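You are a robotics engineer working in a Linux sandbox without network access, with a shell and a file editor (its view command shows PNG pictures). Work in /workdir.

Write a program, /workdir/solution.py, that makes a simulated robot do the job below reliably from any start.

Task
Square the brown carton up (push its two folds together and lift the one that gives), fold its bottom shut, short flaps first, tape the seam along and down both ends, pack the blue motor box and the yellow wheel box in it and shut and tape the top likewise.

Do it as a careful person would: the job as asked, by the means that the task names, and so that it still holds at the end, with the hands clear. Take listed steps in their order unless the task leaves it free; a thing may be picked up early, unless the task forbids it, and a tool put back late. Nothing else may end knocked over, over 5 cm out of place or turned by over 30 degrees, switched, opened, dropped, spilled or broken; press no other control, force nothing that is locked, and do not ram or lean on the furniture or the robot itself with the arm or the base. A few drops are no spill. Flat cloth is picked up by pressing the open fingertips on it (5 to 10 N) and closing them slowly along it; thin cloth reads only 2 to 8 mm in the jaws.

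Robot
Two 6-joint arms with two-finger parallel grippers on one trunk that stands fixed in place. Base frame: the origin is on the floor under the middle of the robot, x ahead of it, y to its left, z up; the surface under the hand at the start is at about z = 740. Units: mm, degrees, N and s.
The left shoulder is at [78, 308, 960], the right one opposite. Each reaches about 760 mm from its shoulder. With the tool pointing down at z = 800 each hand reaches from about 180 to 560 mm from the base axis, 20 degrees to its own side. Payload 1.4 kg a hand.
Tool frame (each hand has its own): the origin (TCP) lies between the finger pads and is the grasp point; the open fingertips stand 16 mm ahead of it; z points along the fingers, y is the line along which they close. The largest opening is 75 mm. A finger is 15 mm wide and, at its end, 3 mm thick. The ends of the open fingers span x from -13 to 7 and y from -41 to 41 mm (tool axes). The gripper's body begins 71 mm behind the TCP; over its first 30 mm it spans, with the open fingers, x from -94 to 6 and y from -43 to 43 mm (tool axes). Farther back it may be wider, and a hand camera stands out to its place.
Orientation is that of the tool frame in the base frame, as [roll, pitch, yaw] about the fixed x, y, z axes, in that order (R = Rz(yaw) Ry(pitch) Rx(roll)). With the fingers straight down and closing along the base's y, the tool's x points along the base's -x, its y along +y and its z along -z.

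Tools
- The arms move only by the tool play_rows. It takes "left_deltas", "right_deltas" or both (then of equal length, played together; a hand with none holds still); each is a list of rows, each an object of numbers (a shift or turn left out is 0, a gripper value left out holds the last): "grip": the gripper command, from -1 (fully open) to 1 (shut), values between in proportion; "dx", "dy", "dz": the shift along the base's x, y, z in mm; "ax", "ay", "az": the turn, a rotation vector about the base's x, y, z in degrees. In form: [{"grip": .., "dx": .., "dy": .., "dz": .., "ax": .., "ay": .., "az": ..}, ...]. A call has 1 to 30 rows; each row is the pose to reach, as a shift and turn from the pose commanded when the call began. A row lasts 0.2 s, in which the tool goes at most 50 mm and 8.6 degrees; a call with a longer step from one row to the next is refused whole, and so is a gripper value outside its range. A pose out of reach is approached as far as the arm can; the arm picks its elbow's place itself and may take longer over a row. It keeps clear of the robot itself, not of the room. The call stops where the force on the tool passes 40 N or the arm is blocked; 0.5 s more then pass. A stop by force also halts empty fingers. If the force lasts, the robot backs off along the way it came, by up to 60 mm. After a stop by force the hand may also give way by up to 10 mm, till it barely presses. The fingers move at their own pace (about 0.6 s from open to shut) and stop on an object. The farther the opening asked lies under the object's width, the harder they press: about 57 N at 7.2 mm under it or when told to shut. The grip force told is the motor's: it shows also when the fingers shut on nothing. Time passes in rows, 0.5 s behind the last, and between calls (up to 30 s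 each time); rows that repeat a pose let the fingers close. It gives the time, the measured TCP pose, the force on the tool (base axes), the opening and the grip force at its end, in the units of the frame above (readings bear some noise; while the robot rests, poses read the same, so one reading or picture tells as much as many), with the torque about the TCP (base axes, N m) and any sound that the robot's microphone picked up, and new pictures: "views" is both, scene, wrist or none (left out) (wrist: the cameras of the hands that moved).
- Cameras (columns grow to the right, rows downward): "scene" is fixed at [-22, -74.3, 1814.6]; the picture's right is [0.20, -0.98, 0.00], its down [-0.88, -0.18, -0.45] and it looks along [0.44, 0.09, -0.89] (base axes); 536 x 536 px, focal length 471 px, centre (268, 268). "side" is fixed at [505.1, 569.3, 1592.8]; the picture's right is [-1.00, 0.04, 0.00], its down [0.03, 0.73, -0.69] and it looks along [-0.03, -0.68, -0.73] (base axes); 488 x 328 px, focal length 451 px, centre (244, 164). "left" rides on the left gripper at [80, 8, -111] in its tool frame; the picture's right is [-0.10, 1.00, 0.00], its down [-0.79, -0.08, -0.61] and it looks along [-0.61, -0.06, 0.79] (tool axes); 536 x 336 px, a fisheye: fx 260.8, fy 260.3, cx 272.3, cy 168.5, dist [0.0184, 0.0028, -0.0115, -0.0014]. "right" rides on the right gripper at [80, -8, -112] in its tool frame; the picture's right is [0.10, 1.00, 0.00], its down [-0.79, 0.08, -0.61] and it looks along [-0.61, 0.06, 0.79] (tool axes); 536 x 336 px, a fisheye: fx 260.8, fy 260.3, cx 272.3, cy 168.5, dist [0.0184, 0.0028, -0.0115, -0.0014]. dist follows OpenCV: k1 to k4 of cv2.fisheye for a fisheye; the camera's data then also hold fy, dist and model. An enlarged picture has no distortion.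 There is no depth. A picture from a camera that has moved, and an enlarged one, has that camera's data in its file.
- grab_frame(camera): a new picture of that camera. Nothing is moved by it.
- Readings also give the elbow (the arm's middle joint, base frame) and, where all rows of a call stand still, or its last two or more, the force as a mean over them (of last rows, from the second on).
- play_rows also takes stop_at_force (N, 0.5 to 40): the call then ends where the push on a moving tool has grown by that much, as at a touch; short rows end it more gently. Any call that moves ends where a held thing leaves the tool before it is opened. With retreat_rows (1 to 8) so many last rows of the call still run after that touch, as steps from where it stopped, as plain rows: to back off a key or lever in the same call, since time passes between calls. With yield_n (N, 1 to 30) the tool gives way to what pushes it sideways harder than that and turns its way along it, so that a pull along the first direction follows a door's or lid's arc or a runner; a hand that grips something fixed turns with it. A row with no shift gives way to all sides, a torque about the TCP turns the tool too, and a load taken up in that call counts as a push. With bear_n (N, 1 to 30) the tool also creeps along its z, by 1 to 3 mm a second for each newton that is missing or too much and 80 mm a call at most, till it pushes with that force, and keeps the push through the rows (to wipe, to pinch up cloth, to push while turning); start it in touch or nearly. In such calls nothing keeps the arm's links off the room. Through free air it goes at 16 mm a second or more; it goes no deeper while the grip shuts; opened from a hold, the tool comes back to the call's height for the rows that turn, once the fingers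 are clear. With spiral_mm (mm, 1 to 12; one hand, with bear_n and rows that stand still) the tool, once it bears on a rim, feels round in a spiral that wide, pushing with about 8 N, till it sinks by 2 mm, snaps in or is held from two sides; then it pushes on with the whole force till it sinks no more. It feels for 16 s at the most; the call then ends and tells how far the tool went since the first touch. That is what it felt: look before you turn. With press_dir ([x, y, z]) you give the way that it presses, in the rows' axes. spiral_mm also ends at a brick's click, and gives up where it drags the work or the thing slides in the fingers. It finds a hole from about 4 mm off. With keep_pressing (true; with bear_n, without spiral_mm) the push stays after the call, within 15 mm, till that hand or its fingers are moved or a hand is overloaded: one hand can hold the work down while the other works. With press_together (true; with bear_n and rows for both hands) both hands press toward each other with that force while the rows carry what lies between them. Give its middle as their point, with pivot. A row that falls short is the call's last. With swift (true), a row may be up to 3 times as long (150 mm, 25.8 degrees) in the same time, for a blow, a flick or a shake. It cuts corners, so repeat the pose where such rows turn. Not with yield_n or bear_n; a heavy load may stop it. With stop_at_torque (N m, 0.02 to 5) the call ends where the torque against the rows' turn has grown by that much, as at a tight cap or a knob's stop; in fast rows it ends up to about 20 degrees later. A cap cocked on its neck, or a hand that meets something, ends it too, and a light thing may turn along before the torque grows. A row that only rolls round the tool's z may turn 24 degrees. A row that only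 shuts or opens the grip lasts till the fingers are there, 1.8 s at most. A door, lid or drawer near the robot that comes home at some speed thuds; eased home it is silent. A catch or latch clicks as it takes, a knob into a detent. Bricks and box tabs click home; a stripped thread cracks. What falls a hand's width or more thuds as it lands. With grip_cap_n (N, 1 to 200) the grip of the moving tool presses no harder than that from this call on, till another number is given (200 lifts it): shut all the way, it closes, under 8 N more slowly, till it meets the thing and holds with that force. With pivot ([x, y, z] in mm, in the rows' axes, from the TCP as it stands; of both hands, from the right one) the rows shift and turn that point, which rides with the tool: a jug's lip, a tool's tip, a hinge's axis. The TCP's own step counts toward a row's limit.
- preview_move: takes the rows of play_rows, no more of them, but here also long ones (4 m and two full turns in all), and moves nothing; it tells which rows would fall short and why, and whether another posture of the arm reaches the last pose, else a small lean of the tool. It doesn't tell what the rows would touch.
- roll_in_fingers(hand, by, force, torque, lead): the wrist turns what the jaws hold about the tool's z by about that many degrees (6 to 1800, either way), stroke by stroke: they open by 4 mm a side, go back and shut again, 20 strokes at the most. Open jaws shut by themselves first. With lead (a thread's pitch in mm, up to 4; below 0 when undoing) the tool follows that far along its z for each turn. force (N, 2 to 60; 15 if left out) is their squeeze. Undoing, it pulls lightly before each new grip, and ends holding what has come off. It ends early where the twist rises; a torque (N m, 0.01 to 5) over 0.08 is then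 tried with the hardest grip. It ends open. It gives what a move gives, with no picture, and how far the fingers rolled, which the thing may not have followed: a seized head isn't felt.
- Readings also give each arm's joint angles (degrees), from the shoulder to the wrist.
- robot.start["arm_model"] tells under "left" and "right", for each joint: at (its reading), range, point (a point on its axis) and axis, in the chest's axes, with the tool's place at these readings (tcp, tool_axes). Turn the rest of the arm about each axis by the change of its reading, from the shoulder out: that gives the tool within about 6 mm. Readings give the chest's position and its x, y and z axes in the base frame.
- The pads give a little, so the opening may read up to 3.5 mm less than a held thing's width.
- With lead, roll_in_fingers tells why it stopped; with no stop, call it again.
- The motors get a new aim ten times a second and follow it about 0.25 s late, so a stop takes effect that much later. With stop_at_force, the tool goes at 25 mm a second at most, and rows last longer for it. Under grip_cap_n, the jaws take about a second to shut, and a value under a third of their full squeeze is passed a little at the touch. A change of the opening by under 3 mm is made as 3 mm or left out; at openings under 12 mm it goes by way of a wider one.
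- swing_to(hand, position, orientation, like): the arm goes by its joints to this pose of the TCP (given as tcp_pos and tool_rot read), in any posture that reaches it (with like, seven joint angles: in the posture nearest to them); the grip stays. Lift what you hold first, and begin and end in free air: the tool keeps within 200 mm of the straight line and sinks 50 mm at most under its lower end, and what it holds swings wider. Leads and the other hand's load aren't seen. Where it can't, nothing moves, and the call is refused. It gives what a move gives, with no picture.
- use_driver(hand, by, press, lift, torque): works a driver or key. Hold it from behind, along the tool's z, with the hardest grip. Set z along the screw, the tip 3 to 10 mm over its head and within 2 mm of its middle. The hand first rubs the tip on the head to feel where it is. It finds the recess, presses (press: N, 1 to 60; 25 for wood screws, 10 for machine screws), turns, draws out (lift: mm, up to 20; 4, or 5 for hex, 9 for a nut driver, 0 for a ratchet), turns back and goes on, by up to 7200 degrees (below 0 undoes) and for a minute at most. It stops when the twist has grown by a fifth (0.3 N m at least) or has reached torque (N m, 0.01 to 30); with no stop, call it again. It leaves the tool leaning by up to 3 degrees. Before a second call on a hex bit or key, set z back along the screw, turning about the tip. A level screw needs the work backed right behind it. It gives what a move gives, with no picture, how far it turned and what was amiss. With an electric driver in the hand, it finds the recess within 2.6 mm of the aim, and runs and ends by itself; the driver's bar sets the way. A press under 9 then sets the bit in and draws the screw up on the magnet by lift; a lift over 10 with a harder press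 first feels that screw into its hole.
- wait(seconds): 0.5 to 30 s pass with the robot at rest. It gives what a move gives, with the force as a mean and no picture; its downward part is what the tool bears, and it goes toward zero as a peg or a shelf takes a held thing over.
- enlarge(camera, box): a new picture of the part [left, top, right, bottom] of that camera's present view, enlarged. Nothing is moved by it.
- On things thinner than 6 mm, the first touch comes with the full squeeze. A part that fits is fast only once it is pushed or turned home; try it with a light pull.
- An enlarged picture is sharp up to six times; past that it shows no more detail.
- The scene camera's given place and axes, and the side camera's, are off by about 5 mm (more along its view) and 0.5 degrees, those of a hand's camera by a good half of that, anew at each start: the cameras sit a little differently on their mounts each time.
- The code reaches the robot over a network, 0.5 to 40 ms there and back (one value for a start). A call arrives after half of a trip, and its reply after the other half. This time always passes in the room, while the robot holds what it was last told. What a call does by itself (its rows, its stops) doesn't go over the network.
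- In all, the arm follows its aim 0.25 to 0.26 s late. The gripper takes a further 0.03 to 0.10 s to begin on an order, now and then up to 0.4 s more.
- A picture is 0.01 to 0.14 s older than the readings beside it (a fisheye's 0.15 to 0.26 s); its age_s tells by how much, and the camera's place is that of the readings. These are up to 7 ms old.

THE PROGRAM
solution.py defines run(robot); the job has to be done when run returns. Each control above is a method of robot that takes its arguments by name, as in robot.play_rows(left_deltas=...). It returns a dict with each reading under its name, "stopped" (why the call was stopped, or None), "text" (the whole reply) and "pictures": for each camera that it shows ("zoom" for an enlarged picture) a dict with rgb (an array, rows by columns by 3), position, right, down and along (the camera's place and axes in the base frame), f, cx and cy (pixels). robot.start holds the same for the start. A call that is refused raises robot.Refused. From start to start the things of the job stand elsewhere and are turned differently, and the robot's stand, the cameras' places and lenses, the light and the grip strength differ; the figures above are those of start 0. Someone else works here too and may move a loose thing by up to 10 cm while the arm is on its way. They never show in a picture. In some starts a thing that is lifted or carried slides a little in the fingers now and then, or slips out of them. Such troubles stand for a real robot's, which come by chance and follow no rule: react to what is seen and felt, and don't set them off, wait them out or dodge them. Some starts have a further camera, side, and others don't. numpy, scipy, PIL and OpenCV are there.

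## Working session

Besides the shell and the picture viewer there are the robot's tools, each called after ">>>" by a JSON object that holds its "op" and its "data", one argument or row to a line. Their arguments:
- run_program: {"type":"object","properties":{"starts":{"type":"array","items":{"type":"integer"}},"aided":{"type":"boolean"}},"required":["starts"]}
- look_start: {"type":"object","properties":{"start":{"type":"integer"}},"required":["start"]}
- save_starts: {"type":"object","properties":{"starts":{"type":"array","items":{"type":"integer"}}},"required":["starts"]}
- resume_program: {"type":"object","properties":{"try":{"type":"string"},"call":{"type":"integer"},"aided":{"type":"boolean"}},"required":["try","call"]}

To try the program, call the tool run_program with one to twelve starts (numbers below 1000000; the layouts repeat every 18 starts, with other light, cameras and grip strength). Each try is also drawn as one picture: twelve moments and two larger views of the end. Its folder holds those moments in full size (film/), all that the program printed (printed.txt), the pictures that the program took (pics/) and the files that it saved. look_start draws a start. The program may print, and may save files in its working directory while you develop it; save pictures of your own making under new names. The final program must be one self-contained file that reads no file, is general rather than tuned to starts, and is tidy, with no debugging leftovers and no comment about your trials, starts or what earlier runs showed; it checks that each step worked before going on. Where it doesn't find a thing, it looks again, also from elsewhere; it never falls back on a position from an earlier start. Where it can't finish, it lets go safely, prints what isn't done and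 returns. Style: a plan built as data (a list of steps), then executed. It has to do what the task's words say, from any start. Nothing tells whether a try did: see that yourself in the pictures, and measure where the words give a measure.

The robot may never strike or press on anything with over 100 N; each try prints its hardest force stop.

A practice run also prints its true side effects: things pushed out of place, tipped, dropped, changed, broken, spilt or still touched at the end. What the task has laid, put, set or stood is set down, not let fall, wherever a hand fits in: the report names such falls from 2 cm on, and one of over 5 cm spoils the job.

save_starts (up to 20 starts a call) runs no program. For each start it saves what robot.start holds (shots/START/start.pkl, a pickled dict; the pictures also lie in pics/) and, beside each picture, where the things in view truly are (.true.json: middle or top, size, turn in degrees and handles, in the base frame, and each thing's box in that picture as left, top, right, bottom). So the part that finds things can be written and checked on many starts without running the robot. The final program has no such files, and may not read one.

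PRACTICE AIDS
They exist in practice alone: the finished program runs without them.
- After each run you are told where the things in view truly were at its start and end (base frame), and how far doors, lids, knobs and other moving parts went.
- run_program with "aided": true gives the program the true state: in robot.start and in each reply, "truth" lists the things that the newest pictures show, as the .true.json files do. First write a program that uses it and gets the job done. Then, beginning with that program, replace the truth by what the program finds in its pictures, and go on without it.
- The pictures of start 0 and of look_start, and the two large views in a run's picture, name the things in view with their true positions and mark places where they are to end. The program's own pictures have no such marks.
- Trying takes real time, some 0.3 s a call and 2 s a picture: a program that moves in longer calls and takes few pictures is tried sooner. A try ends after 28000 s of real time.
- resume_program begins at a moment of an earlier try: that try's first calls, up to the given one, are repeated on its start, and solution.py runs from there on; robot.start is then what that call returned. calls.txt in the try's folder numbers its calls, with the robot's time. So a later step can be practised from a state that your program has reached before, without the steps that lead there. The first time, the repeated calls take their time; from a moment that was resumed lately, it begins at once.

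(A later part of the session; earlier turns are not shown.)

```bash
cd /workdir && cat src/55_sight* src/56_cal* src/58_eyes*
```

```text
# -------------------------------------------------------------------------------------------- sight

# Range of hues, and the strength of colour at which a paint begins.
PAINTS = {'card': (-72, -38, 0.2), 'print': (-72, -38, 0.13), 'red': (-28, 20, 0.45),
          'yellow': (-105, -70, 0.3), 'blue': (100, 160, 0.28)}


def project(camera, points):
    """Pixels of points in a camera's picture."""
    x, y, z = (dot(points - camera['position'], np.asarray(camera[axis])) for axis in ('right', 'down', 'along'))
    scale = 1 / np.maximum(z, 1e-3)
    if camera.get('model') == 'fisheye':
        off = np.hypot(x, y) + 1e-9
        angle = np.minimum(np.arctan2(off, z), 1.45)
        scale = angle * np.polyval([*camera['dist'][::-1], 1], angle ** 2) / off
    return np.stack([camera['cx'] + camera['f'] * x * scale,
                     camera['cy'] + camera.get('fy', camera['f']) * y * scale], -1) - 0.5


def draw(canvas, pixels, value=1):
    """Fills the convex outline of some pixels."""
    cv2.fillConvexPoly(canvas, cv2.convexHull((np.clip(pixels, -5000, 5000) * 16).astype(np.int32)), value, shift=4)


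class Picture:
    """A camera's picture as hue and strength of colour, with the convex parts that hide some of it."""

    def __init__(self, camera, screens):
        self.camera, self.screens = camera, screens
        rgb = cv2.GaussianBlur(camera['rgb'].astype(np.float32), (0, 0), 0.6)
        light = np.log(rgb + 2)
        tint = light[..., [0, 2]] - light[..., 1:2]
        grey = (np.abs(tint).max(-1) < 0.16) & (rgb[..., 1] > 50) & (rgb.max(-1) < 250)
        if grey.any():
            tint -= np.median(tint[grey], 0)
        hidden = np.zeros(rgb.shape[:2], np.uint8)
        for part in screens:
            if size(part.mean(0) - camera['position']) < 45:
                continue
            if len(part) == 8:
                part = np.linspace(part[:, None], part[None], 9).reshape(-1, 3)
            part = part[dot(unit(part - camera['position']), camera['along']) > 0.2]
            if len(part) > 2:
                draw(hidden, project(camera, part))
        self.layers = np.dstack([tint, rgb.max(-1), (1 - hidden) * (rgb.max(-1) > 14)]).astype(np.float32)

    def sample(self, points):
        """Two tints, brightness, and whether the sight is free, for rows of points."""
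        pixels = project(self.camera, points).astype(np.float32)
        return cv2.remap(self.layers, pixels[..., 0], pixels[..., 1], cv2.INTER_LINEAR)


def evidence(layers, paint):
    """1 where a paint is, -1 where it is not, and 0 where that cannot be seen."""
    low, high, least = PAINTS[paint]
    hue, bright = atan2(layers[..., 1], layers[..., 0]), layers[..., 2]
    found = np.clip((size(layers[..., :2]) / least - 0.6) / 0.8, 0, 1) * (hue > low) * (hue < high) * (bright > 22)
    return (found - (1 - found) * layers[..., 3] * (bright > 45)).astype(np.float32)


def shifted(points, pivot, moves):
    """Points after each of some moves, which are a shift along x and y and a turn about a pivot."""
    return (points - pivot) @ turn(-moves[:, 2:] * UP) + pivot + (moves * FLAT)[:, None]


def after(thing, move):
    return thing._replace(centre=thing.centre + move * FLAT, yaw=thing.yaw + move[2])


def same_place(a, b, shift=8, angle=3):
    return size(a.centre - b.centre) < shift and abs(a.yaw - b.yaw) < angle


def extent(thing):
    """The middle of a thing's shape, and how far the shape reaches from there."""
    points = np.vstack(thing.parts())
    middle = (points.min(0) + points.max(0)) / 2
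    return middle, size(points - middle).max()


class View:
    """The part of a picture around a point, as evidence for a paint. What speaks against the paint counts
    less far from it, where something unknown may be in the way."""
    PIXELS = 220

    def __init__(self, picture, centre, span, paint):
        eye, n = picture.camera['position'], self.PIXELS
        R = axes(centre - eye, picture.camera['right'])
        self.camera = dict(position=eye, right=R[:, 0], down=R[:, 1], along=R[:, 2], cx=n / 2, cy=n / 2,
                           f=n * max(size(centre - eye) / span, 0.4))
        steps = (np.arange(n) + 0.5 - n / 2) / self.camera['f']
        layers = picture.sample(eye + R[:, 2] + steps[None, :, None] * R[:, 0] + steps[:, None, None] * R[:, 1])
        found = evidence(layers, paint)
        away = cv2.distanceTransform((found < 0.5).astype(np.uint8), cv2.DIST_L2, 3)
        self.evidence = np.where(found < 0, found * (0.35 + 0.65 * np.exp(-away / 12)), found)
        self.known = np.abs(found)

    def cover(self, outlines):
        canvas = np.zeros((self.PIXELS, self.PIXELS), np.uint8)
        for pixels in outlines:
            draw(canvas, pixels)
        return canvas

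    def under(self, parts):
        """The evidence for and against a shape, that for its paint close round it, and the share of it that is seen."""
        cover = self.cover(project(self.camera, part) for part in parts)
        inside, round_it = self.evidence[cover > 0], self.evidence[cv2.dilate(cover, np.ones((25, 25))) > cover]
        return vec(inside[inside > 0].sum(), -inside[inside < 0].sum(), round_it[round_it > 0].sum(),
                   self.known[cover > 0].sum() / (cover.sum() + 1))

    def scores(self, parts, pivot, moves):
        """The evidence under a shape for each of some shifts and turns of it."""
        cuts = np.cumsum([len(part) for part in parts])[:-1]
        covers = (self.cover(np.split(pixels, cuts)) for pixels in project(self.camera, shifted(np.vstack(parts), pivot, moves)))
        return np.array([cv2.mean(self.evidence, cover)[0] * cv2.countNonZero(cover) for cover in covers])


def views_of(pictures, thing, margin=20, most=3):
    """The views that show the most of a thing's place, and of a margin round it."""
    middle, reach = extent(thing)
    views = [View(picture, middle, 2.1 * reach + 2 * margin, thing.paint) for picture in pictures
             if size(middle - picture.camera['position']) > reach + 20]
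    return sorted(views, key=lambda view: -view.known.mean() * (0.5 - view.camera['along'][2]))[:most]


class Match(namedtuple('Match', 'thing score seen share', defaults=(0, 0, 0))):
    """How well a thing fits: the share of it that the best view shows, and how far shape and paint coincide."""

    @property
    def likely(self):
        return self.seen > 0.25 and self.share > 0.6

    @property
    def good(self):
        return self.seen > (0.4 if self.thing.paint == 'card' else 0.7) and self.share > 0.72


def fit(views, thing, spread=(8, 8, 3), starts=((0, 0, 0),), rounds=10):
    """Shifts and turns a thing till its shape covers the most of its paint."""
    if not views:
        return Match(thing)
    parts = thing.parts()
    thing = after(thing, search(lambda moves: -sum(view.scores(parts, thing.centre, moves) for view in views),
                                starts, vec(*spread), rounds, crowd=40))
    found = np.array([view.under(thing.parts()) for view in views])
    paint, lack, spill, _ = found.sum(0)
    return Match(thing, paint - lack, found[:, 3].max(), paint / (paint + lack + spill + 1))


def locate(pictures, thing, stray=110, turns=(-24, -12, 0, 12, 24)):
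    """A thing that should be near the place where it was last known."""
    match = fit(views_of(pictures, thing), thing)
    if not (match.good and match.share > 0.88 and size(match.thing.centre - thing.centre) < 12):
        middle, reach = extent(thing)
        lever, step = (thing.centre - middle) * FLAT, min(0.5 * reach, 44)
        starts = [shift + turn(UP * yaw) @ lever - lever + yaw * UP for yaw in turns
                  for shift in lattice(0 * UP, step * round(stray / step), step)]
        thing = fit(views_of(pictures, thing, stray), thing, (step / 2, step / 2, 8), starts).thing
        match = fit(views_of(pictures, thing), thing)
    return match


def choose(pictures, things):
    """That one of some things which the pictures show near its place."""
    best = things[0]
    if len(things) > 1:
        views = views_of(pictures, best, 110)
        best = max((fit(views, thing, (20, 20, 8), lattice(0 * UP, 80, 40), rounds=8) for thing in things),
                   key=lambda match: match.score).thing
    return locate(pictures, best)


def seek(pictures, bench, thing, turns):
    """The best match for a thing anywhere on the table."""
    middle, reach = extent(thing)
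    s, t = np.meshgrid(np.arange(-576, 577, 6.0), np.arange(-276, 277, 6.0))
    table = bench.at(s[..., None], t[..., None], middle[2] - TABLE)
    found = np.array([evidence(picture.sample(table), thing.paint) for picture in pictures])
    found = np.where(found < 0, 0.2 * found, found).sum(0) / (np.abs(found).sum(0) + 0.5)
    core, surround = (cv2.GaussianBlur(found, (0, 0), k * min(reach / 18, 10)) for k in (1, 3))
    blobs = core - np.maximum(surround, 0)
    matches = []
    while len(matches) < 3 and blobs.max() > 0.05 and not any(match.good for match in matches):
        spot = table.reshape(-1, 3)[blobs.argmax()]
        blobs[size(table - spot) < reach] = -1
        matches.append(locate(pictures, after(thing, (spot - middle) * FLAT), 0.45 * reach, turns))
    return max(matches, key=lambda match: (match.good, match.likely, match.share), default=Match(thing))


def flap_angles(views, carton, kind):
    """For each of two flaps, the angles at which it fits the carton's outline about as well as at the best one."""
    angles, ranges = np.arange(0, 96, 5), []
    for side in (1, -1):
        others = [corners(solid) for key, solid in carton.flaps().items() if key != (kind, side)] + [corners(carton.body())]
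        scores = np.array([sum(view.under(others + [corners(carton.flap(kind, side, angle))]) @ (1, -1, 0, 0) for view in views)
                           for angle in angles])
        ranges.append(angles[scores > scores.max() - 40][[0, -1]])
    return np.array(ranges)


# The leaflet's eight drawings: from the middle of its foot to the right and up, half width, half height.
DRAWINGS = vec((-148, 200, 41, 36), (-50, 210, 44, 48), (49, 217, 40, 42), (150, 215, 46, 38),
               (-150, 73, 44, 38), (-51, 74, 45, 28), (50, 74, 45, 28), (150, 66, 45, 33))


def find_board(picture):
    """The leaflet, by the pattern of its drawings, and how well that matches."""
    board = Board(0 * UP, 90)

    def pattern(step):
        spots = np.array([(x, y) for x in np.arange(-205, 206, step) for y in np.arange(5, 300, step)])
        drawn = (np.abs(spots[:, None] - DRAWINGS[:, :2]) < DRAWINGS[:, 2:]).all(-1).any(-1)
        points, weights = board.spot(*spots.T), (drawn - drawn.mean()) / len(spots)

        def cost(moves):
            return -evidence(picture.sample(shifted(points, board.centre, moves)), 'print') @ weights
        return cost

    coarse, fine = pattern(20.5), pattern(8.2)
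    grid = np.array([[(x, y, yaw) for x in range(200, 900, 25) for y in range(-650, 651, 25)] for yaw in range(-75, 76, 7)])
    costs = np.concatenate([coarse(moves) for moves in grid])
    move = search(fine, grid.reshape(-1, 3)[np.argsort(costs)[:40]], vec(12, 12, 3), crowd=50)
    return after(board, move), -fine(move[None])[0]


def find_bench(pictures, board):
    """The table on which the leaflet stands, by the step in brightness at its front edge and its ends."""
    usual = Bench(board.at(0, -85) * FLAT, board.yaw, board)
    front, side = np.linspace(-560, 560, 57), np.linspace(-270, 230, 26)
    inner, outer = ([usual.at(s, -Bench.DEPTH / 2 - out) for s in front]
                    + [usual.at(end * (Bench.LENGTH / 2 + out), s) for end in (1, -1) for s in side] for out in (-9, 9))

    def cost(moves):
        steps = 0
        for picture, weight in pictures:
            a, b = (picture.sample(shifted(np.array(points), usual.centre, moves)) for points in (inner, outer))
            step = np.log((a[..., 2] + 5) / (b[..., 2] + 5)) + size(b[..., :2]) - size(a[..., :2])
            steps = steps + weight * (np.clip(step, -0.1, 0.4) * np.minimum(a[..., 3], b[..., 3])).sum(-1)
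        return (dot(moves * FLAT, usual.along) / 100) ** 2 + (dot(moves * FLAT, usual.across) / 50) ** 2 \
            + (moves[:, 2] / 4) ** 2 - steps

    grid = np.array([s * usual.along + t * usual.across + yaw * UP for s in range(-120, 121, 15)
                     for t in range(-75, 76, 15) for yaw in (-4, -2, 0, 2, 4)])
    return after(usual, search(cost, grid, vec(6, 6, 0.7), rounds=6, crowd=40))


# -------------------------------------------------------------------------------------- calibration
# The joints read some degrees off, and the cameras sit a little askew. Both errors are measured by
# following the leaflet's print from the scene camera's picture into pictures of the hands' cameras.

class Print:
    """A picture straightened onto the leaflet's plane, at one pixel a millimetre, as fine relief."""
    RIGHT, HEIGHT = np.meshgrid(np.arange(-270.0, 270), np.arange(350.0, -50, -1))
    PATCH, PLAY = 13, 6

    def __init__(self, picture, board, within=True):
        self.camera, self.board = picture.camera, board
        layers = picture.sample(board.spot(self.RIGHT, self.HEIGHT))
        self.free = ((layers[..., 3] > 0.99) & within).astype(np.uint8)
        light = np.log(layers[..., 2] + 8) - np.abs(layers[..., 1])
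        fine, coarse = (cv2.GaussianBlur(light * self.free, (0, 0), blur)
                        / (cv2.GaussianBlur(np.float32(self.free), (0, 0), blur) + 1e-6) for blur in (1.2, 10))
        self.relief = np.clip(128 + 200 * (fine - coarse) * self.free, 0, 255).astype(np.uint8)
        marks, self.looks = cv2.SIFT_create(contrastThreshold=0.03).detectAndCompute(self.relief, self.free)
        self.marks = np.float32([mark.pt for mark in marks])

    def inner(self, free):
        return cv2.erode(free, np.ones((2 * self.PATCH + 7,) * 2, np.uint8), borderValue=0)

    def pixels(self, spots):
        return project(self.camera, self.board.spot(self.RIGHT[0, 0] + spots[:, 0], self.HEIGHT[0, 0] - spots[:, 1]))

    def patches(self, other, warp):
        """Corners of this print, and where their patches lie in another one that a warp roughly fits to it."""
        relief, free = (cv2.warpPerspective(layer, warp, layer.shape[::-1], flags=cv2.WARP_INVERSE_MAP | cv2.INTER_LINEAR)
                        for layer in (other.relief, other.free))
        spots = cv2.goodFeaturesToTrack(self.relief, 120, 0.02, 18, mask=self.inner(free & self.free), blockSize=15)
        pairs = []
        for x, y in () if spots is None else spots[:, 0].astype(int):
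            patch, area = (image[y - r:y + r + 1, x - r:x + r + 1] for image, r in (
                (self.relief, self.PATCH), (relief, self.PATCH + self.PLAY)))
            likeness = cv2.matchTemplate(area, patch, cv2.TM_CCOEFF_NORMED)
            _, best, _, peak = cv2.minMaxLoc(cv2.resize(likeness, None, fx=8, fy=8, interpolation=cv2.INTER_CUBIC))
            shift = (vec(*peak) + 0.5) / 8 - 0.5 - self.PLAY
            if best > 0.7 and np.abs(shift).max() < self.PLAY - 1:
                pairs.append([(x, y), (x, y) + shift])
        if len(pairs) < 15:
            return None
        here, there = np.moveaxis(np.array(pairs), 1, 0)
        return here, cv2.perspectiveTransform(there[None], warp)[0]

    def follow(self, other):
        """Pixels of the same spots in this print's picture and in the other one's, if enough are found."""
        if min(len(self.marks), len(other.marks)) < 12:
            return None
        near = (size(self.marks[:, None] - other.marks) < 120).astype(np.uint8)
        alike = [pair[0] for pair in cv2.BFMatcher().knnMatch(self.looks, other.looks, 2, near)
                 if len(pair) == 2 and pair[0].distance < 0.8 * pair[1].distance]
        pairs = self.marks[[m.queryIdx for m in alike]], other.marks[[m.trainIdx for m in alike]]
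        for _ in range(2):
            warp = cv2.findHomography(*pairs, cv2.RANSAC, 3)[0] if len(pairs[0]) > 11 else None
            pairs = None if warp is None else self.patches(other, warp)
            if pairs is None:
                return None
        return self.pixels(pairs[0]), other.pixels(pairs[1])


POSE = ('position', 'right', 'down', 'along')


def carried(camera, shift, R, pivot):
    """A camera after a turn about a pivot and a shift."""
    return dict(camera, position=pivot + shift + (R @ (camera['position'] - pivot)[..., None])[..., 0],
                **{axis: (R @ np.asarray(camera[axis])[..., None])[..., 0] for axis in POSE[1:]})


def true_view(camera, read, true, seat):
    """A hand's camera as it truly looks, from the arm as read, the arm as it is and the error of the seat."""
    R = true.R @ turn(seat[3:]) @ np.swapaxes(read.R, -1, -2)
    shift = true.tcp - read.tcp + true.R @ seat[:3]
    return carried(camera, shift, R, read.tcp)


def rays(camera, pixels):
    x, y = ((pixels + 0.5 - (camera['cx'], camera['cy'])) / camera['f']).T
    return camera['along'] + x[:, None] * camera['right'] + y[:, None] * camera['down']


Sighting = namedtuple('Sighting', 'hand q camera there here')
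Calibration = namedtuple('Calibration', 'scene offsets seats miss')


def adjust(board, scene, sightings):
    """The errors of the joints and of the cameras' seats that best explain the sightings of the print."""
    groups = {hand: [s for s in sightings if s.hand == hand] for hand in SIDE}
    spreads = [vec(30, 30, 3), vec(5, 5, 8, 0.5, 0.5, 0.5)]
    for hand, group in groups.items():
        spreads += [vec(1, 1.5, 1.5, 2.5, 2.5, 3), vec(2.7, 2.7, 2.7, 0.3, 0.3, 0.3),
                    np.tile(vec(0.15, 0.12, 0.12, 0.25, 0.25, 0.25), len(group))]
        owner = np.concatenate([[k] * len(s.here) for k, s in enumerate(group)])
        groups[hand] = (owner, np.array([s.q for s in group]), np.vstack([s.there for s in group]),
                        np.vstack([s.here for s in group]),
                        dict(group[0].camera, **{key: np.array([s.camera[key] for s in group]) for key in POSE}))
    cuts, spreads = np.cumsum([len(part) for part in spreads])[:-1], np.concatenate(spreads)

    def misses(guess):
        move, askew, *arms = np.split(guess * spreads, cuts)
        sheet, eye = after(board, move), carried(scene, askew[:3], turn(askew[3:]), scene['position'])
        foot, normal = sheet.spot(*np.zeros(2)), sheet.normal
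        found = []
        for (hand, (owner, q, there, here, cameras)), offsets, seat, play in zip(groups.items(), *(arms[k::3] for k in range(3))):
            sights = rays(eye, there)
            points = eye['position'] + sights * (dot(foot - eye['position'], normal) / dot(sights, normal))[:, None]
            views = true_view(cameras, chain(hand, q), chain(hand, q + offsets + play.reshape(-1, 6)), seat)
            found.append(project(dict(views, **{key: views[key][owner] for key in POSE}), points) - here)
        return np.vstack(found)

    def residuals(guess, lenient):
        miss = misses(guess)
        return np.append(miss / (0.4 * (1 + (size(miss)[:, None] / lenient) ** 2) ** 0.25), guess)

    guess = np.zeros(len(spreads))
    for lenient in (30, 0.6):
        guess = least_squares(residuals, guess, args=(lenient,), max_nfev=6).x
    _, askew, *arms = np.split(guess * spreads, cuts)
    return Calibration(askew, dict(zip(SIDE, arms[0::3])), dict(zip(SIDE, arms[1::3])),
                       np.percentile(size(misses(guess)), 80))


class Eyes:
    """Takes pictures, and puts their cameras where they truly are."""

    def __init__(self, hands):
        self.hands = hands
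        self.askew = np.zeros(6)
        self.seats = {hand: np.zeros(6) for hand in SIDE}

    def shoot(self, name):
        """A picture as it comes, with the readings that go with it."""
        hands = self.hands
        return (name, hands.robot.grab_frame(camera=name)['pictures'][name],
                {hand: (hands.angles(hand) - OFFSETS[hand], hands.width(hand)) for hand in SIDE})

    def develop(self, name, camera, arms):
        if name in SIDE:
            q = arms[name][0]
            camera = true_view(camera, chain(name, q), chain(name, q + OFFSETS[name]), self.seats[name])
        else:
            camera = carried(camera, self.askew[:3], turn(self.askew[3:]), camera['position'])
        screens = [corners(solid._replace(half=solid.half + 10)) for solid in TRUNK[:1] + TRUNK[2:]]
        return Picture(camera, screens + [part for hand, (q, width) in arms.items()
                                          for part in arm_parts(hand, q + OFFSETS[hand], width)])

    def look(self, *names):
        return [self.develop(*self.shoot(name)) for name in names]

    def zoom(self, scene, points):
        """The part of the scene camera's picture that holds some points, enlarged."""
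        pixels = np.clip(project(scene.camera, points), 0, scene.layers.shape[1::-1])
        box = [int(edge) for edge in (*pixels.min(0), *pixels.max(0))]
        camera = self.hands.robot.enlarge(camera='scene', box=box)['pictures']['zoom']
        return Picture(dict(camera, **{key: scene.camera[key] for key in POSE}), scene.screens)
```

```bash
cd /workdir && cat src/60_strokes* src/65_places*
```

```text
# ------------------------------------------------------------------------------------------ strokes
# Each function plans one manipulation for the things as they stand, and moves nothing.

def leaning(hand, at, z):
    """A tool orientation with the camera turned towards the arm's mount, or down."""
    return axes(z, unit((MOUNT[hand] - at) * FLAT) - 0.8 * UP)


def outward(hand, at):
    return unit((at - MOUNT[hand]) * FLAT)


def square_yaw(at):
    """The yaw at which the two ends of the carton are equally well within reach."""
    return bearing(outward('left', at) + outward('right', at)) + 88


def total(strokes):
    return sum(stroke.cost for stroke in strokes.values())


def between(start, goal):
    """The poses of a thing on its way over the table."""
    count = 2 + int(max(abs(goal.yaw - start.yaw) / 15, size(goal.centre - start.centre) / 60))
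    return [start._replace(centre=start.centre * (1 - u) + goal.centre * u, yaw=start.yaw * (1 - u) + goal.yaw * u)
            for u in np.linspace(0, 1, count)]


def grasp_stroke(room, box, grip):
    """The open jaws come down over a box, and rise with it. Played backwards it sets the box down."""
    tcp, R = grip.pose(box)
    return aim(grip.hand, [Station(tcp - R[:, 2] * back + UP * rise, R, width=WIDEST, solids=box.bulk())
                           for back, rise in ((45, 40), (30, 8), (0, 0), (0, 15), (0, 75))], room, 0 * UP)


def nudge_stroke(room, box, hand):
    """Shut finger tips push a far box at one end of its near side, which turns its length towards the arm.
    Gives the stroke and the box as it then lies."""
    skew = wrap(box.yaw - bearing(box.centre - MOUNT[hand]), 180)
    box = box._replace(yaw=bearing(box.centre - MOUNT[hand]) + skew)
    way, pivot = np.sign(skew), box.centre - 24 * box.along
    poses = [box._replace(centre=pivot + 24 * heading(yaw), yaw=yaw)
             for yaw in box.yaw - np.linspace(0, np.clip(skew, -35, 35), 4)]
    stations = []
    for pose, gap, rise in ((box, 40, 50), (box, 15, 0), *((pose, 0, 0) for pose in poses), (poses[-1], 25, 40)):
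        at = pose.at(box.lengths[0] / 2 - 12, -way * (box.lengths[1] / 2 + 4 + gap), 24 + rise)
        R = leaning(hand, at, mix(-UP, outward(hand, at), 45))
        stations.append(Station(at, R, way * pose.across * (gap == 0), 0, pose.bulk()))
    return aim(hand, stations, room, lean=(30, 30, 110)), poses[-1]


def pack_stroke(room, carton, box, grip, first):
    """Sets a box down beside the carton's middle line; the first one is then pushed to the wall."""
    opening = box.lengths[1] + 10
    moves = [(12 if first else -14, rise, opening) for rise in (205, 150, 100, 50, 10, -2)]
    if first:
        moves += [(12, 36, opening), (-26, 36, 0), (-26, 10, 0), (28, 10, 0), (15, 40, 0)]
    moves += [(0 if first else -14, rise, moves[-1][2]) for rise in (100, 185)]
    strokes = []
    for flip in (0, 180):
        tcp, R = grip.pose(box._replace(centre=carton.centre + 14 * carton.along, yaw=carton.yaw + flip))
        strokes.append(aim(grip.hand, [
            Station(tcp + carton.across * side + UP * (2 * CARD + rise), R, width=width, solids=carton.shaft(),
                    loose=np.interp(rise, (50, 205), (0, 1))) for side, rise, width in moves],
            room, 0 * UP, lean=(28, 28, 0), drift=0, rounds=4))
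    return min(strokes, key=lambda stroke: stroke.cost)


def press_stroke(room, hand, poses, spot, rounds):
    """Shut finger tips press on a spot of the flat carton and take it along through its poses."""
    points = [pose.at(*spot, np.interp(spot[0], (-50, 120), (14, 8))) for pose in poses]
    moves = [(points[0] + 50 * UP, 0 * UP), (points[0] + 12 * UP, 0 * UP), (points[0], -6 * UP)] \
        + [(point, 3 * unit(point - last) - 6 * UP) for last, point in zip(points, points[1:])] \
        + [(points[-1] + 50 * UP, 0 * UP)]
    return aim(hand, [Station(at, leaning(hand, at, -UP), push) for at, push in moves], room, vec(2, 0, 16),
               lean=(14, 14, 110), rounds=rounds)


def slide_strokes(room, flat, goal):
    """Two hands, well apart, shift and turn the flat carton; where only one reaches it, that one shifts it."""
    spots = [(along, across) for along in (-115, -50, 20, 85) for across in (-100, -35, 35, 100)]

    def options(poses):
        return {hand: [(press_stroke(room, hand, poses, spot, 3), vec(*spot)) for spot in spots
                       if max(radius(hand, pose.at(*spot)) for pose in poses) < 600] for hand in SIDE}

    poses = between(flat, goal)
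    found = options(poses)
    pairs = sorted(((left.cost + right.cost + 0.01 * over(220, size(a - b)), k, j)
                    for k, (left, a) in enumerate(found['left']) for j, (right, b) in enumerate(found['right'])
                    if size(a - b) > 140))
    for _, k, j in pairs[:6]:
        strokes = {hand: press_stroke(room, hand, poses, found[hand][i][1], 8) for hand, i in zip(SIDE, (k, j))}
        if min(stroke.margin for stroke in strokes.values()) > 2 and apart(strokes) > 15:
            return strokes
    poses = between(flat, flat._replace(centre=goal.centre))
    singles = [(stroke.cost + 0.002 * dot(spot, spot), hand, spot) for hand, found in options(poses).items()
               for stroke, spot in found]
    if not singles:
        raise Trouble('the flat carton is out of reach')
    _, hand, spot = min(singles, key=lambda single: single[0])
    return {hand: press_stroke(room, hand, poses, spot, 8)}


def anvil_stroke(room, flat, force=22):
    """The shut left fingers stand on the table and stop the left fold."""
    R = axes(mix(-UP, -flat.along, 35), -flat.across)
    moves = [(25, 60, 0, 0), (16, 22, 0, 0), (14, 3, 0, 10), (14, 3, 0.4 * force, 12), (14, 3, 0.75 * force, 14),
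             (14, 3, 0.75 * force, 14), (14, 3, 0.75 * force, 14), (14, 3, 2, 8), (35, 12, 0, 0), (100, 70, 0, 0)]
    return aim('left', [Station(flat.at(HALF_LONG + gap, 0, rise), R, -push * flat.along - down * UP)
                        for gap, rise, push, down in moves], room, vec(2, 0, 14), lean=(0, 45, 20), drift=0, rounds=6)


PAD_EDGE = vec(2, -WIDEST / 2, 16)
# Angle of the short walls, how far the finger is inside the arc of the fold, force along the arc.
RAISING = [(32, 0, 4), (48, 0, 3), (64, 3, 2.5), (78, 8, 2), (90, 15, 2), (102, 22, 2), (113, 28, 1.5), (124, 30, 1.5),
           (134, 30, 2)]


def raise_stroke(room, flat, force=22):
    """The edge of the right hand's outer pad pushes the right fold, lifts it and carries it over."""
    R = axes(mix(-UP, flat.along, 22), -flat.across)
    fold = flat.corner(-1, 1) * FLAT + TABLE * UP
    stations = [Station(fold - gap * flat.along + rise * UP, R, push * flat.along - down * UP, WIDEST)
                for gap, rise, push, down in ((25, 60, 0, 0), (14, 20, 0, 0), (14, 0, 0, 5), (14, 11, 0, 0),
                                              (0, 16, force / 2, 0), (0, 23, force, 0), (-1, 42, force, force / 14),
                                              (-8, 76, force, force / 6))]
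    for angle, inside, push in RAISING:
        at = flat._replace(angle=angle).corner(-1, 1) - inside * UP
        stations.append(Station(at, R, push * flat.along, WIDEST))
    stations += [Station(flat._replace(angle=angle).corner(-1, 1) + rise * UP - gap * flat.along, R, width=WIDEST)
                 for angle, gap, rise in ((110, 5, -20), (92, 15, 0), (90, 30, 40))]
    return aim('right', stations, room, PAD_EDGE, lean=(0, 30, 12), drift=1, rounds=6)


def push_stroke(room, hand, poses, wall, offset):
    """Shut finger tips push the standing carton through its poses. The wall is given by the angle from the
    carton's long axis to the way of the push, and the offset counts to the right of the wall's middle."""
    def station(pose, gap=0, rise=0):
        inward, half = heading(pose.yaw + wall), HALF_WIDE if wall % 180 else HALF_LONG
        at = pose.centre + offset * np.cross(inward, UP) - (half + CARD + 3 + gap) * inward + UP * (pose.rim - 25 + rise)
        return Station(at, leaning(hand, at, inward + 0.7 * outward(hand, at) - UP), 0.5 * inward, 0, pose.solids())

    moves = [(poses[0], 45, 30), (poses[0], 20), *((pose,) for pose in poses), (poses[-1], 20), (poses[-1], 45, 30)]
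    return aim(hand, [station(*move) for move in moves], room, lean=(50, 50, 110))


def couple_strokes(room, carton, goal):
    """Two hands push on opposite walls, off their middles, and so turn the carton."""
    way, poses = np.sign(goal.yaw - carton.yaw), between(carton, goal)
    return min(({hand: push_stroke(room, hand, poses, wall + 90 * side, way * offset) for hand, side in SIDE.items()}
                for wall, offset in ((90, 60), (90 - 90 * way, 92))), key=total)


def shove_strokes(room, carton, goal):
    """One hand pushes on the middle of a wall, which shifts the carton towards its goal."""
    gains = {wall: dot(goal.centre - carton.centre, heading(carton.yaw + wall)) for wall in range(0, 360, 90)}
    wall = max(gains, key=gains.get)
    poses = between(carton, carton._replace(centre=carton.centre + gains[wall] * heading(carton.yaw + wall)))
    return min(({hand: push_stroke(room, hand, poses, wall, 0)} for hand in SIDE), key=total)


def swing_strokes(room, pin, yaw, top, goal, force):
    """Two finger tips hold the carton by its end walls like an axle, lift this to the height top, carry it
    over to the goal and let go."""
    square = square_yaw(goal)
    moves = [(pin + 40 * UP, yaw, 45, 0), (pin, yaw, 18, 0), (pin, yaw, 0, 0), (pin, yaw, 0, force),
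             (pin + 40 * UP, yaw, 0, force), (pin * FLAT + top * UP, yaw, 0, force),
             (goal * FLAT + top * UP, square, 0, force), (goal, square, 0, force), (goal, square, 0, 0),
             (goal, square, 20, 0), (goal + 30 * UP, square, 50, 0)]
    return {hand: aim(hand, [Station(at + side * (HALF_LONG + CARD + 2 + gap) * heading(way),
                                     axes(-side * heading(way), -heading(way - 90)), -side * push * heading(way))
                             for at, way, gap, push in moves], room, lean=(14, 14, 120), rounds=14)
            for hand, side in SIDE.items()}


def stand_strokes(room, sleeve, work):
    """Held off its middle, the lying carton swings round so that its bottom end is up."""
    pin = (sleeve.corner(1, 0) + sleeve.corner(-1, 1)) / 2 - 35 * sleeve.across
    return swing_strokes(room, pin, sleeve.yaw, 954, work + (TABLE + 171) * UP, 4)


def flip_strokes(room, carton, work):
    """Held under its middle, the standing carton swings right round."""
    return swing_strokes(room, carton.at(0, -15, 96), carton.yaw, 900, work + 10 * carton.across + (TABLE + 95) * UP, 5)


# Angle of the flap, distance from the hinge, gap, force, tilt of the tool.
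SHORT_FOLD = [(0, 125, 25, 0, 25), (0, 68, 14, 0, 25), (0, 68, 0, 0, 25), (15, 68, 0, 2.5, 25), (30, 68, 0, 2.5, 25),
              (45, 66, 0, 2.5, 25), (60, 62, 0, 2.5, 25), (75, 58, 0, 3, 25), (90, 52, 0, 3, 25),
              (107, 48, 0, 4, 20), (125, 48, 0, 5, 10), (140, 48, 0, 6, 5), (152, 48, 0, 6, 0)]
SHORT_LEAVE = [(107, 48, 0, 0, 20), (70, 55, 0, 0, 25), (25, 115, 0, 0, 25)]


def short_strokes(room, carton):
    """The edge of one pad folds each short flap in, and on past level so that it stays there.
    At the top the boxes lie under the left one, which therefore stops sooner."""
    strokes = {}
    for hand, side in SIDE.items():
        hinge, inward = carton.hinge('short', side)
        stations = []
        for k, (angle, reach, gap, force, tilt) in enumerate(SHORT_FOLD + SHORT_LEAVE):
            if carton.end == 'top' and hand == 'left' and angle > 115:
                angle, force, tilt = 115, 5, 15
            normal = mix(UP, inward, angle + 90)
            at = hinge + reach * mix(UP, inward, angle) - (CARD + gap) * normal - 18 * carton.across
            pitch = np.interp(at[2] - carton.rim, (0, 70), (0, 15))
            R = axes(mix(mix(-UP, inward, tilt), carton.across, pitch), -carton.across)
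            shape = carton._replace(short=angle if k < len(SHORT_FOLD) else max(angle, 85))
            stations.append(Station(at, R, force * normal, 40, shape.solids()))
        strokes[hand] = aim(hand, stations, room, vec(0, 20 * side, 16), lean=(14, 25, 25))
    return strokes


LONG_FOLD = [(0, 70, 55, 0), (0, 64, 20, 0), (0, 64, 0, 0), (8, 65, 0, 4), (20, 67, 0, 4.5), (33, 68, 0, 4.5),
             (46, 66, 0, 4.5), (60, 63, 0, 4.5), (75, 60, 0, 4.5), (91, 55, 0, 6), (91, 55, 0, 15)]
LONG_LEAVE = [(60, 60, 0, 0), (35, 80, 0, 0), (10, 100, 30, 0)]


def long_stroke(room, carton, hand, shift=0):
    """Shut finger tips fold a long flap in, and keep to their own side of the seam."""
    between = block(carton.centre + UP * (carton.rim + 330), carton.yaw, 500, 10, 500)
    hinge, inward = carton.hinge('long', SIDE[hand])
    stations = []
    for k, (angle, reach, gap, force) in enumerate(LONG_FOLD + LONG_LEAVE):
        normal = mix(UP, inward, angle + 90)
        at = hinge + reach * mix(UP, inward, angle) - (CARD + 3 + gap) * normal + shift * carton.along
        shape = carton._replace(short=90, long=angle if k < len(LONG_FOLD) else max(angle, 53))
        stations.append(Station(at, leaning(hand, at, inward + 0.5 * outward(hand, at) - UP), force * normal, 0,
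                                shape.solids() + [between]))
    return aim(hand, stations, room, lean=(35, 35, 110))


def hold_stroke(room, carton):
    """One left finger keeps its short flap down near the hinge, while the other one braces the carton
    against the push of the right hand."""
    hinge, inward = carton.hinge('short', 1)
    at = hinge + 26 * inward + (HALF_WIDE + CARD) * carton.across + UP * CARD
    moves = [(110, 70, 18, 0, 0), (35, 20, 18, 0, 0), (18, 0, 15, 0, 0), (-2, 0, 15, 8, 0)] \
        + [(-2, 0, min(gap, 15), 8, force * cos(angle)) for angle, _, gap, force in LONG_FOLD[1:]]
    return aim('left', [Station(at + UP * rise - inward * back + carton.across * gap, axes(mix(-UP, inward, 45), -UP),
                                -down * UP - brace * carton.across, 50) for rise, back, gap, down, brace in moves],
               room, vec(7, 25, 16), lean=(0, 15, 0), drift=0, rounds=4)


def steady_strokes(room, carton):
    """The left hand holds the long flaps down for taping: first with a finger on each flap, then,
    once the tape holds the far half, with shut fingers beside the seam."""
    def stations(moves, across, swing, pitch, width):
        R = axes(mix(-UP, -mix(carton.along, carton.across, swing), pitch), -UP)
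        return [Station(carton.lid + s * carton.along + across * carton.across + rise * UP, R, -force * UP, width)
                for s, rise, force in moves]

    point = vec(7, 0, 16)
    return (aim('left', stations([(30, 90, 0), (30, 40, 2), (30, 0, 5), (30, 0, 18), (30, 0, 3), (35, 25, 0)],
                                 0, 0, 55, WIDEST), room, point, lean=(0, 8, 0), drift=0, rounds=4),
            aim('left', stations([(30, 25, 0), (10, 0, 2), (10, 0, 18), (10, 0, 0), (20, 60, 0)],
                                 68, 45, 65, 0), room, point, lean=(12, 12, 15), drift=0, rounds=5))


# The roller's way: place along the seam, height over the lid, direction of the surface (0 far wall,
# 90 lid, 180 near wall), force, attitude of the gun, pull, distance of the roller's axle.
TAPE_FAR = [(-160, -30, 0, 0, 358, 0, 12), (-144, -60, 0, 0, 360, 0, 12), (-124, -60, 0, 0, 360, 0, 12),
            (-124, -60, 0, 4.5, 361, 0, 12), (-124, -8, 0, 4.5, 359, 1, 12)] \
    + [(-116, -8, k, 5 + k / 45, 358 - k / 11, 1, 20) for k in range(15, 91, 15)] \
    + [(-70, 0, 90, 7, 346, 1, 12), (-25, 0, 90, 7, 343, 1, 12)]
TAPE_NEAR = [(40, 0, 90, 7, 328, 1, 12), (105, 0, 90, 7, 312, 1, 12), (116, 0, 90, 4, 309, 1, 12),
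             (138, 0, 90, 4, 306, 1, 12), (124, -16, 180, 0, 305, 1, 12), (124, -16, 180, 4.5, 304, 1, 12),
             (124, -62, 180, 4.5, 303, 1, 12)]
TAPE_CUT = [(124, -62, 180, 5, 322, 0, 12), (124, -62, 180, 5, 336, 0, 12), (124, -62, 180, 0, 336, 0, 12),
            (150, -50, 180, 0, 332, 0, 12), (160, 20, 180, 0, 330, 0, 12)]


def tape_stroke(room, carton, hold):
    """The gun rolls the tape up the far wall, along the seam and down the near wall, and tilts to cut."""
    along, axle = carton.along, -carton.across
    stations = []
    for s, z, surface, force, attitude, pull, radius in TAPE_FAR + TAPE_NEAR + TAPE_CUT:
        normal, head = mix(-along, UP, surface), mix(-UP, along, attitude)
        R = np.column_stack([head, np.cross(axle, head), axle]) @ hold.tool
        stations.append(Station(carton.lid + s * along + z * UP + radius * normal, R,
                                pull * mix(UP, along, surface) - force * normal, GUN_WIDTH))
    return aim('right', stations, room, hold.in_hand(ROLLER), load=hold.load, weight=hold.weight)


def gun_stroke(room, gun, hold, held=False):
    """The right hand comes down on the gun's handle, or rises from it with the gun."""
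    R = turn(UP * gun.yaw) @ hold.tool
    return aim('right', [Station(gun.place(hold.grip) + UP * rise, R, width=45) for rise in (70, 12, 0)], room, 0 * UP,
               weight=hold.weight if held else None)


def drag_stroke(room, gun, goal):
    """The right hand takes the lying gun by the boss of its roll and drags it to another place."""
    path = between(gun, goal)
    moves = [(gun, 70, 50), (gun, 18, 50), (gun, -4, 50)] + [(pose, 1, 27) for pose in path] + [(goal, 70, 50)]
    midway = path[len(path) // 2]
    facing = bearing(MOUNT['right'] - midway.place(HUB)) - midway.yaw
    return aim('right', [Station(pose.place(HUB) * FLAT + UP * (BOSS + rise), axes(-UP, heading(facing + pose.yaw)),
                                 width=width) for pose, rise, width in moves],
               room, 0 * UP, lean=(0, 0, 110), drift=0, rounds=6)


# ------------------------------------------------------------------------------------------- places
# Where the work is done, chosen so that both arms reach it and have room.

def radius(hand, at):
    return size((at - MOUNT[hand]) * FLAT)


def outline(solids):
    """Points all over the floor plan of some blocks."""
    spread = np.array([(x, y, 0) for x in np.linspace(-1, 1, 7) for y in np.linspace(-1, 1, 5)])
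    return np.vstack([centre + (spread * half) @ R.T for centre, R, half in solids])


def elbow_room(sleeve):
    """The patch of table that squaring the carton up takes."""
    return block(sleeve.at(-HALF_WIDE), sleeve.yaw, 2 * (HALF_LONG + HALF_WIDE + 65), sleeve.BREADTH + 40, 300)


def in_the_way(thing, solids):
    return distance(outline(thing.bulk()), solids).min() < 0


def work_place(room, bench):
    """The centre at which the carton is to stand, its yaw for taping, and the hold on the gun."""
    spots = lattice(vec(450, -70, 0), 150, 12)
    board, left, right = bench.board.bulk(), radius('left', spots), radius('right', spots)
    rough = 0.06 * over(135, bench.inset(spots)) + 0.3 * over(170, distance(spots + TABLE * UP, board)) \
        + 0.1 * over(210, distance(spots + 900 * UP, room)) + 0.05 * over(np.minimum(left, right), 465) \
        + 0.004 * over(left, 510) + 0.004 * over(right, 470)
    options = []
    for k in np.flatnonzero(rough < rough.min() + 50):
        for skew, hold in itertools.product((-14, -7, 0, 7), HOLDS):
            yaw = bearing(MOUNT['left'] - spots[k]) + skew
            cost = rough[k] + hold.cost + 0.05 * skew ** 2 + 3 * tape_stroke(room, Carton(spots[k], yaw, 'top'), hold).cost
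            options.append((cost, k, yaw, hold))

    def whole_cost(option):
        cost, k, yaw, hold = option
        bottom, top = (Carton(spots[k], yaw, end) for end in RIM)
        return cost + 3 * tape_stroke(room, bottom, hold).cost + sum(stroke.cost for stroke in steady_strokes(room, top)) \
            + total({hand: long_stroke(room, top, hand) for hand in SIDE}) + hold_stroke(room, top).cost

    _, k, yaw, hold = min(sorted(options)[:40:2], key=whole_cost)
    return spots[k], yaw, hold


def opening_place(room, bench, work, flat, boxes):
    """Where the flat carton is to lie while it is squared up and lifted."""
    options = []
    for centre in lattice(work + vec(0, 45, 0), 105, 15):
        for skew in (-8, -4, 0, 4):
            sleeve = flat._replace(centre=centre, yaw=square_yaw(centre) + skew)
            left, right = sleeve.corner(1, 0), sleeve.corner(-1, 1)
            cost = 0.1 * skew ** 2 + 0.0006 * size(centre - work) ** 2 + 0.0002 * size(centre - flat.centre) ** 2 \
                + 0.05 * over(60, bench.inset(left)) + 0.05 * over(105, bench.inset(centre)) \
                + 0.01 * over(radius('left', left), 590) + 0.02 * over(330, radius('right', right)) \
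                + 0.02 * over(400, centre[0]) + 0.1 * over(30, distance(outline(sleeve.bulk()), room).min()) \
                + 0.02 * over(110, distance(right + 40 * UP, room)) \
                + 25 * sum(in_the_way(box, [elbow_room(sleeve)]) for box in boxes)
            options.append((cost, len(options), sleeve))
    return min((cost + anvil_stroke(room, sleeve).cost + raise_stroke(room, sleeve).cost
                + total(stand_strokes(room, sleeve._replace(angle=90), work)), k, sleeve)
               for cost, k, sleeve in sorted(options)[:60:4])[2]


def gun_place(room, bench, work, gun, hold):
    """A place near the gun's own at which it lies so that the right hand can pick it up for taping."""
    options = []
    for hub in lattice(gun.place(HUB), 160, 40):
        for skew in (65, 80, 95, 110):
            yaw = bearing(hub - MOUNT['right']) + skew
            goal = Gun(hub - turn(UP * yaw) @ HUB, yaw)
            way = outline([solid for pose in between(gun, goal) for solid in pose.bulk()])
            cost = 0.0004 * size(hub - gun.place(HUB) * FLAT) ** 2 + 0.002 * (yaw - gun.yaw) ** 2 \
                + 0.05 * over(90, bench.margin(hub)) + 0.1 * over(25, distance(way, room).min()) \
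                + 0.02 * over(240, size((outline(goal.bulk()) - work) * FLAT).min()) \
                + 0.01 * over(290, radius('right', goal.place(hold.grip))) + 0.01 * over(radius('right', hub), 430)
            options.append((cost, len(options), goal))
    options = [(cost + gun_stroke(room, goal, hold).cost, k, goal) for cost, k, goal in sorted(options)[:60]]
    return min((cost + drag_stroke(room, gun, goal).cost, k, goal) for cost, k, goal in sorted(options)[:8])[2]


def packing_grips(room, carton, box, first):
    """The holds with which a box can be lowered into the carton, each with its stroke."""
    grips = [Grip(hand, 0, pitch, offset) for hand in SIDE if radius(hand, carton.centre) < 570
             for pitch in (0, -8, 8, 16) for offset in (0, -14, 14)]
    options = [(grip, pack_stroke(room, carton, box, grip, first)) for grip in grips]
    return [(grip, stroke) for grip, stroke in options if stroke.margin > -3]


def best_packing(room, box, options):
    """The best of these holds for the box as it lies: its cost, the hold, and its two strokes."""
    plans = [(grip, grasp_stroke(room, box, grip), pack) for held, pack in options
             for grip in (held, held._replace(flip=180))]
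    return min(((grip.cost + grasp.cost + pack.cost, grip, grasp, pack) for grip, grasp, pack in plans
                if grasp.margin > 4), key=lambda plan: plan[0], default=None)


def best_hop(room, bench, box, needed, packings):
    """The hold and the place for moving a box off the needed patches and within reach of a hand that can
    pack it, or at least nearer to that."""
    spots = lattice(vec(350, -100, 0), 750, 25)
    spots = spots[(bench.margin(spots) > 55) & (size(spots - box.centre) > 50)
                  & (distance(spots + UP * (TABLE + 5), room) > 65)]
    low = spots + UP * (TABLE + 25)
    rough = np.min([0.01 * over(radius(hand, spots), 430) + 0.02 * over(260, radius(hand, spots))
                    for hand in {grip.hand for grip, _ in packings} or SIDE], 0) \
        + 150 * (distance(low, needed) < 55) + 0.02 * over(90, np.maximum(distance(low, needed), 55)) \
        + 0.02 * over(100, distance(low, room)) + 0.02 * over(170, distance(low, TRUNK)) \
        + 0.02 * over(80, bench.margin(spots)) + 0.01 * size(spots - box.centre)
    plans = []
    for hand in SIDE:
        grips = [Grip(hand, flip, pitch, offset, *skew) for flip in (0, 180) for pitch in range(-63, 64, 9)
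                 for offset in ((0,) if abs(pitch) < 50 else (0, -24, 24))
                 for skew in ((0, 0), (14, 0), (-14, 0), (0, 14), (0, -14))]
        grasps = [(grip, grasp_stroke(room, box, grip)) for grip in grips]
        grasps = sorted((pair for pair in grasps if pair[1].margin > 4), key=lambda pair: pair[0].cost + pair[1].cost)
        for grip, grasp in grasps[:3]:
            reach = 450 + 4 * abs(grip.pitch)
            for k in np.argsort(rough + 0.1 * over(radius(hand, spots), reach))[:24:2]:
                for skew in range(0, 360, 30):
                    goal = box._replace(centre=spots[k], yaw=bearing(spots[k] - MOUNT[hand]) + skew)
                    lay = grasp_stroke(room, goal, grip)
                    if lay.margin > 4:
                        awkward = 30 * sin(skew) ** 2
                        plans.append((rough[k] + grip.cost + grasp.cost + lay.cost + awkward, grip, goal))
    plans.sort(key=lambda plan: plan[0])
    final = (plan for plan in plans[:120] if not in_the_way(plan[2], needed) and best_packing(room, plan[2], packings))
    return next(itertools.chain(final, plans), None)
```

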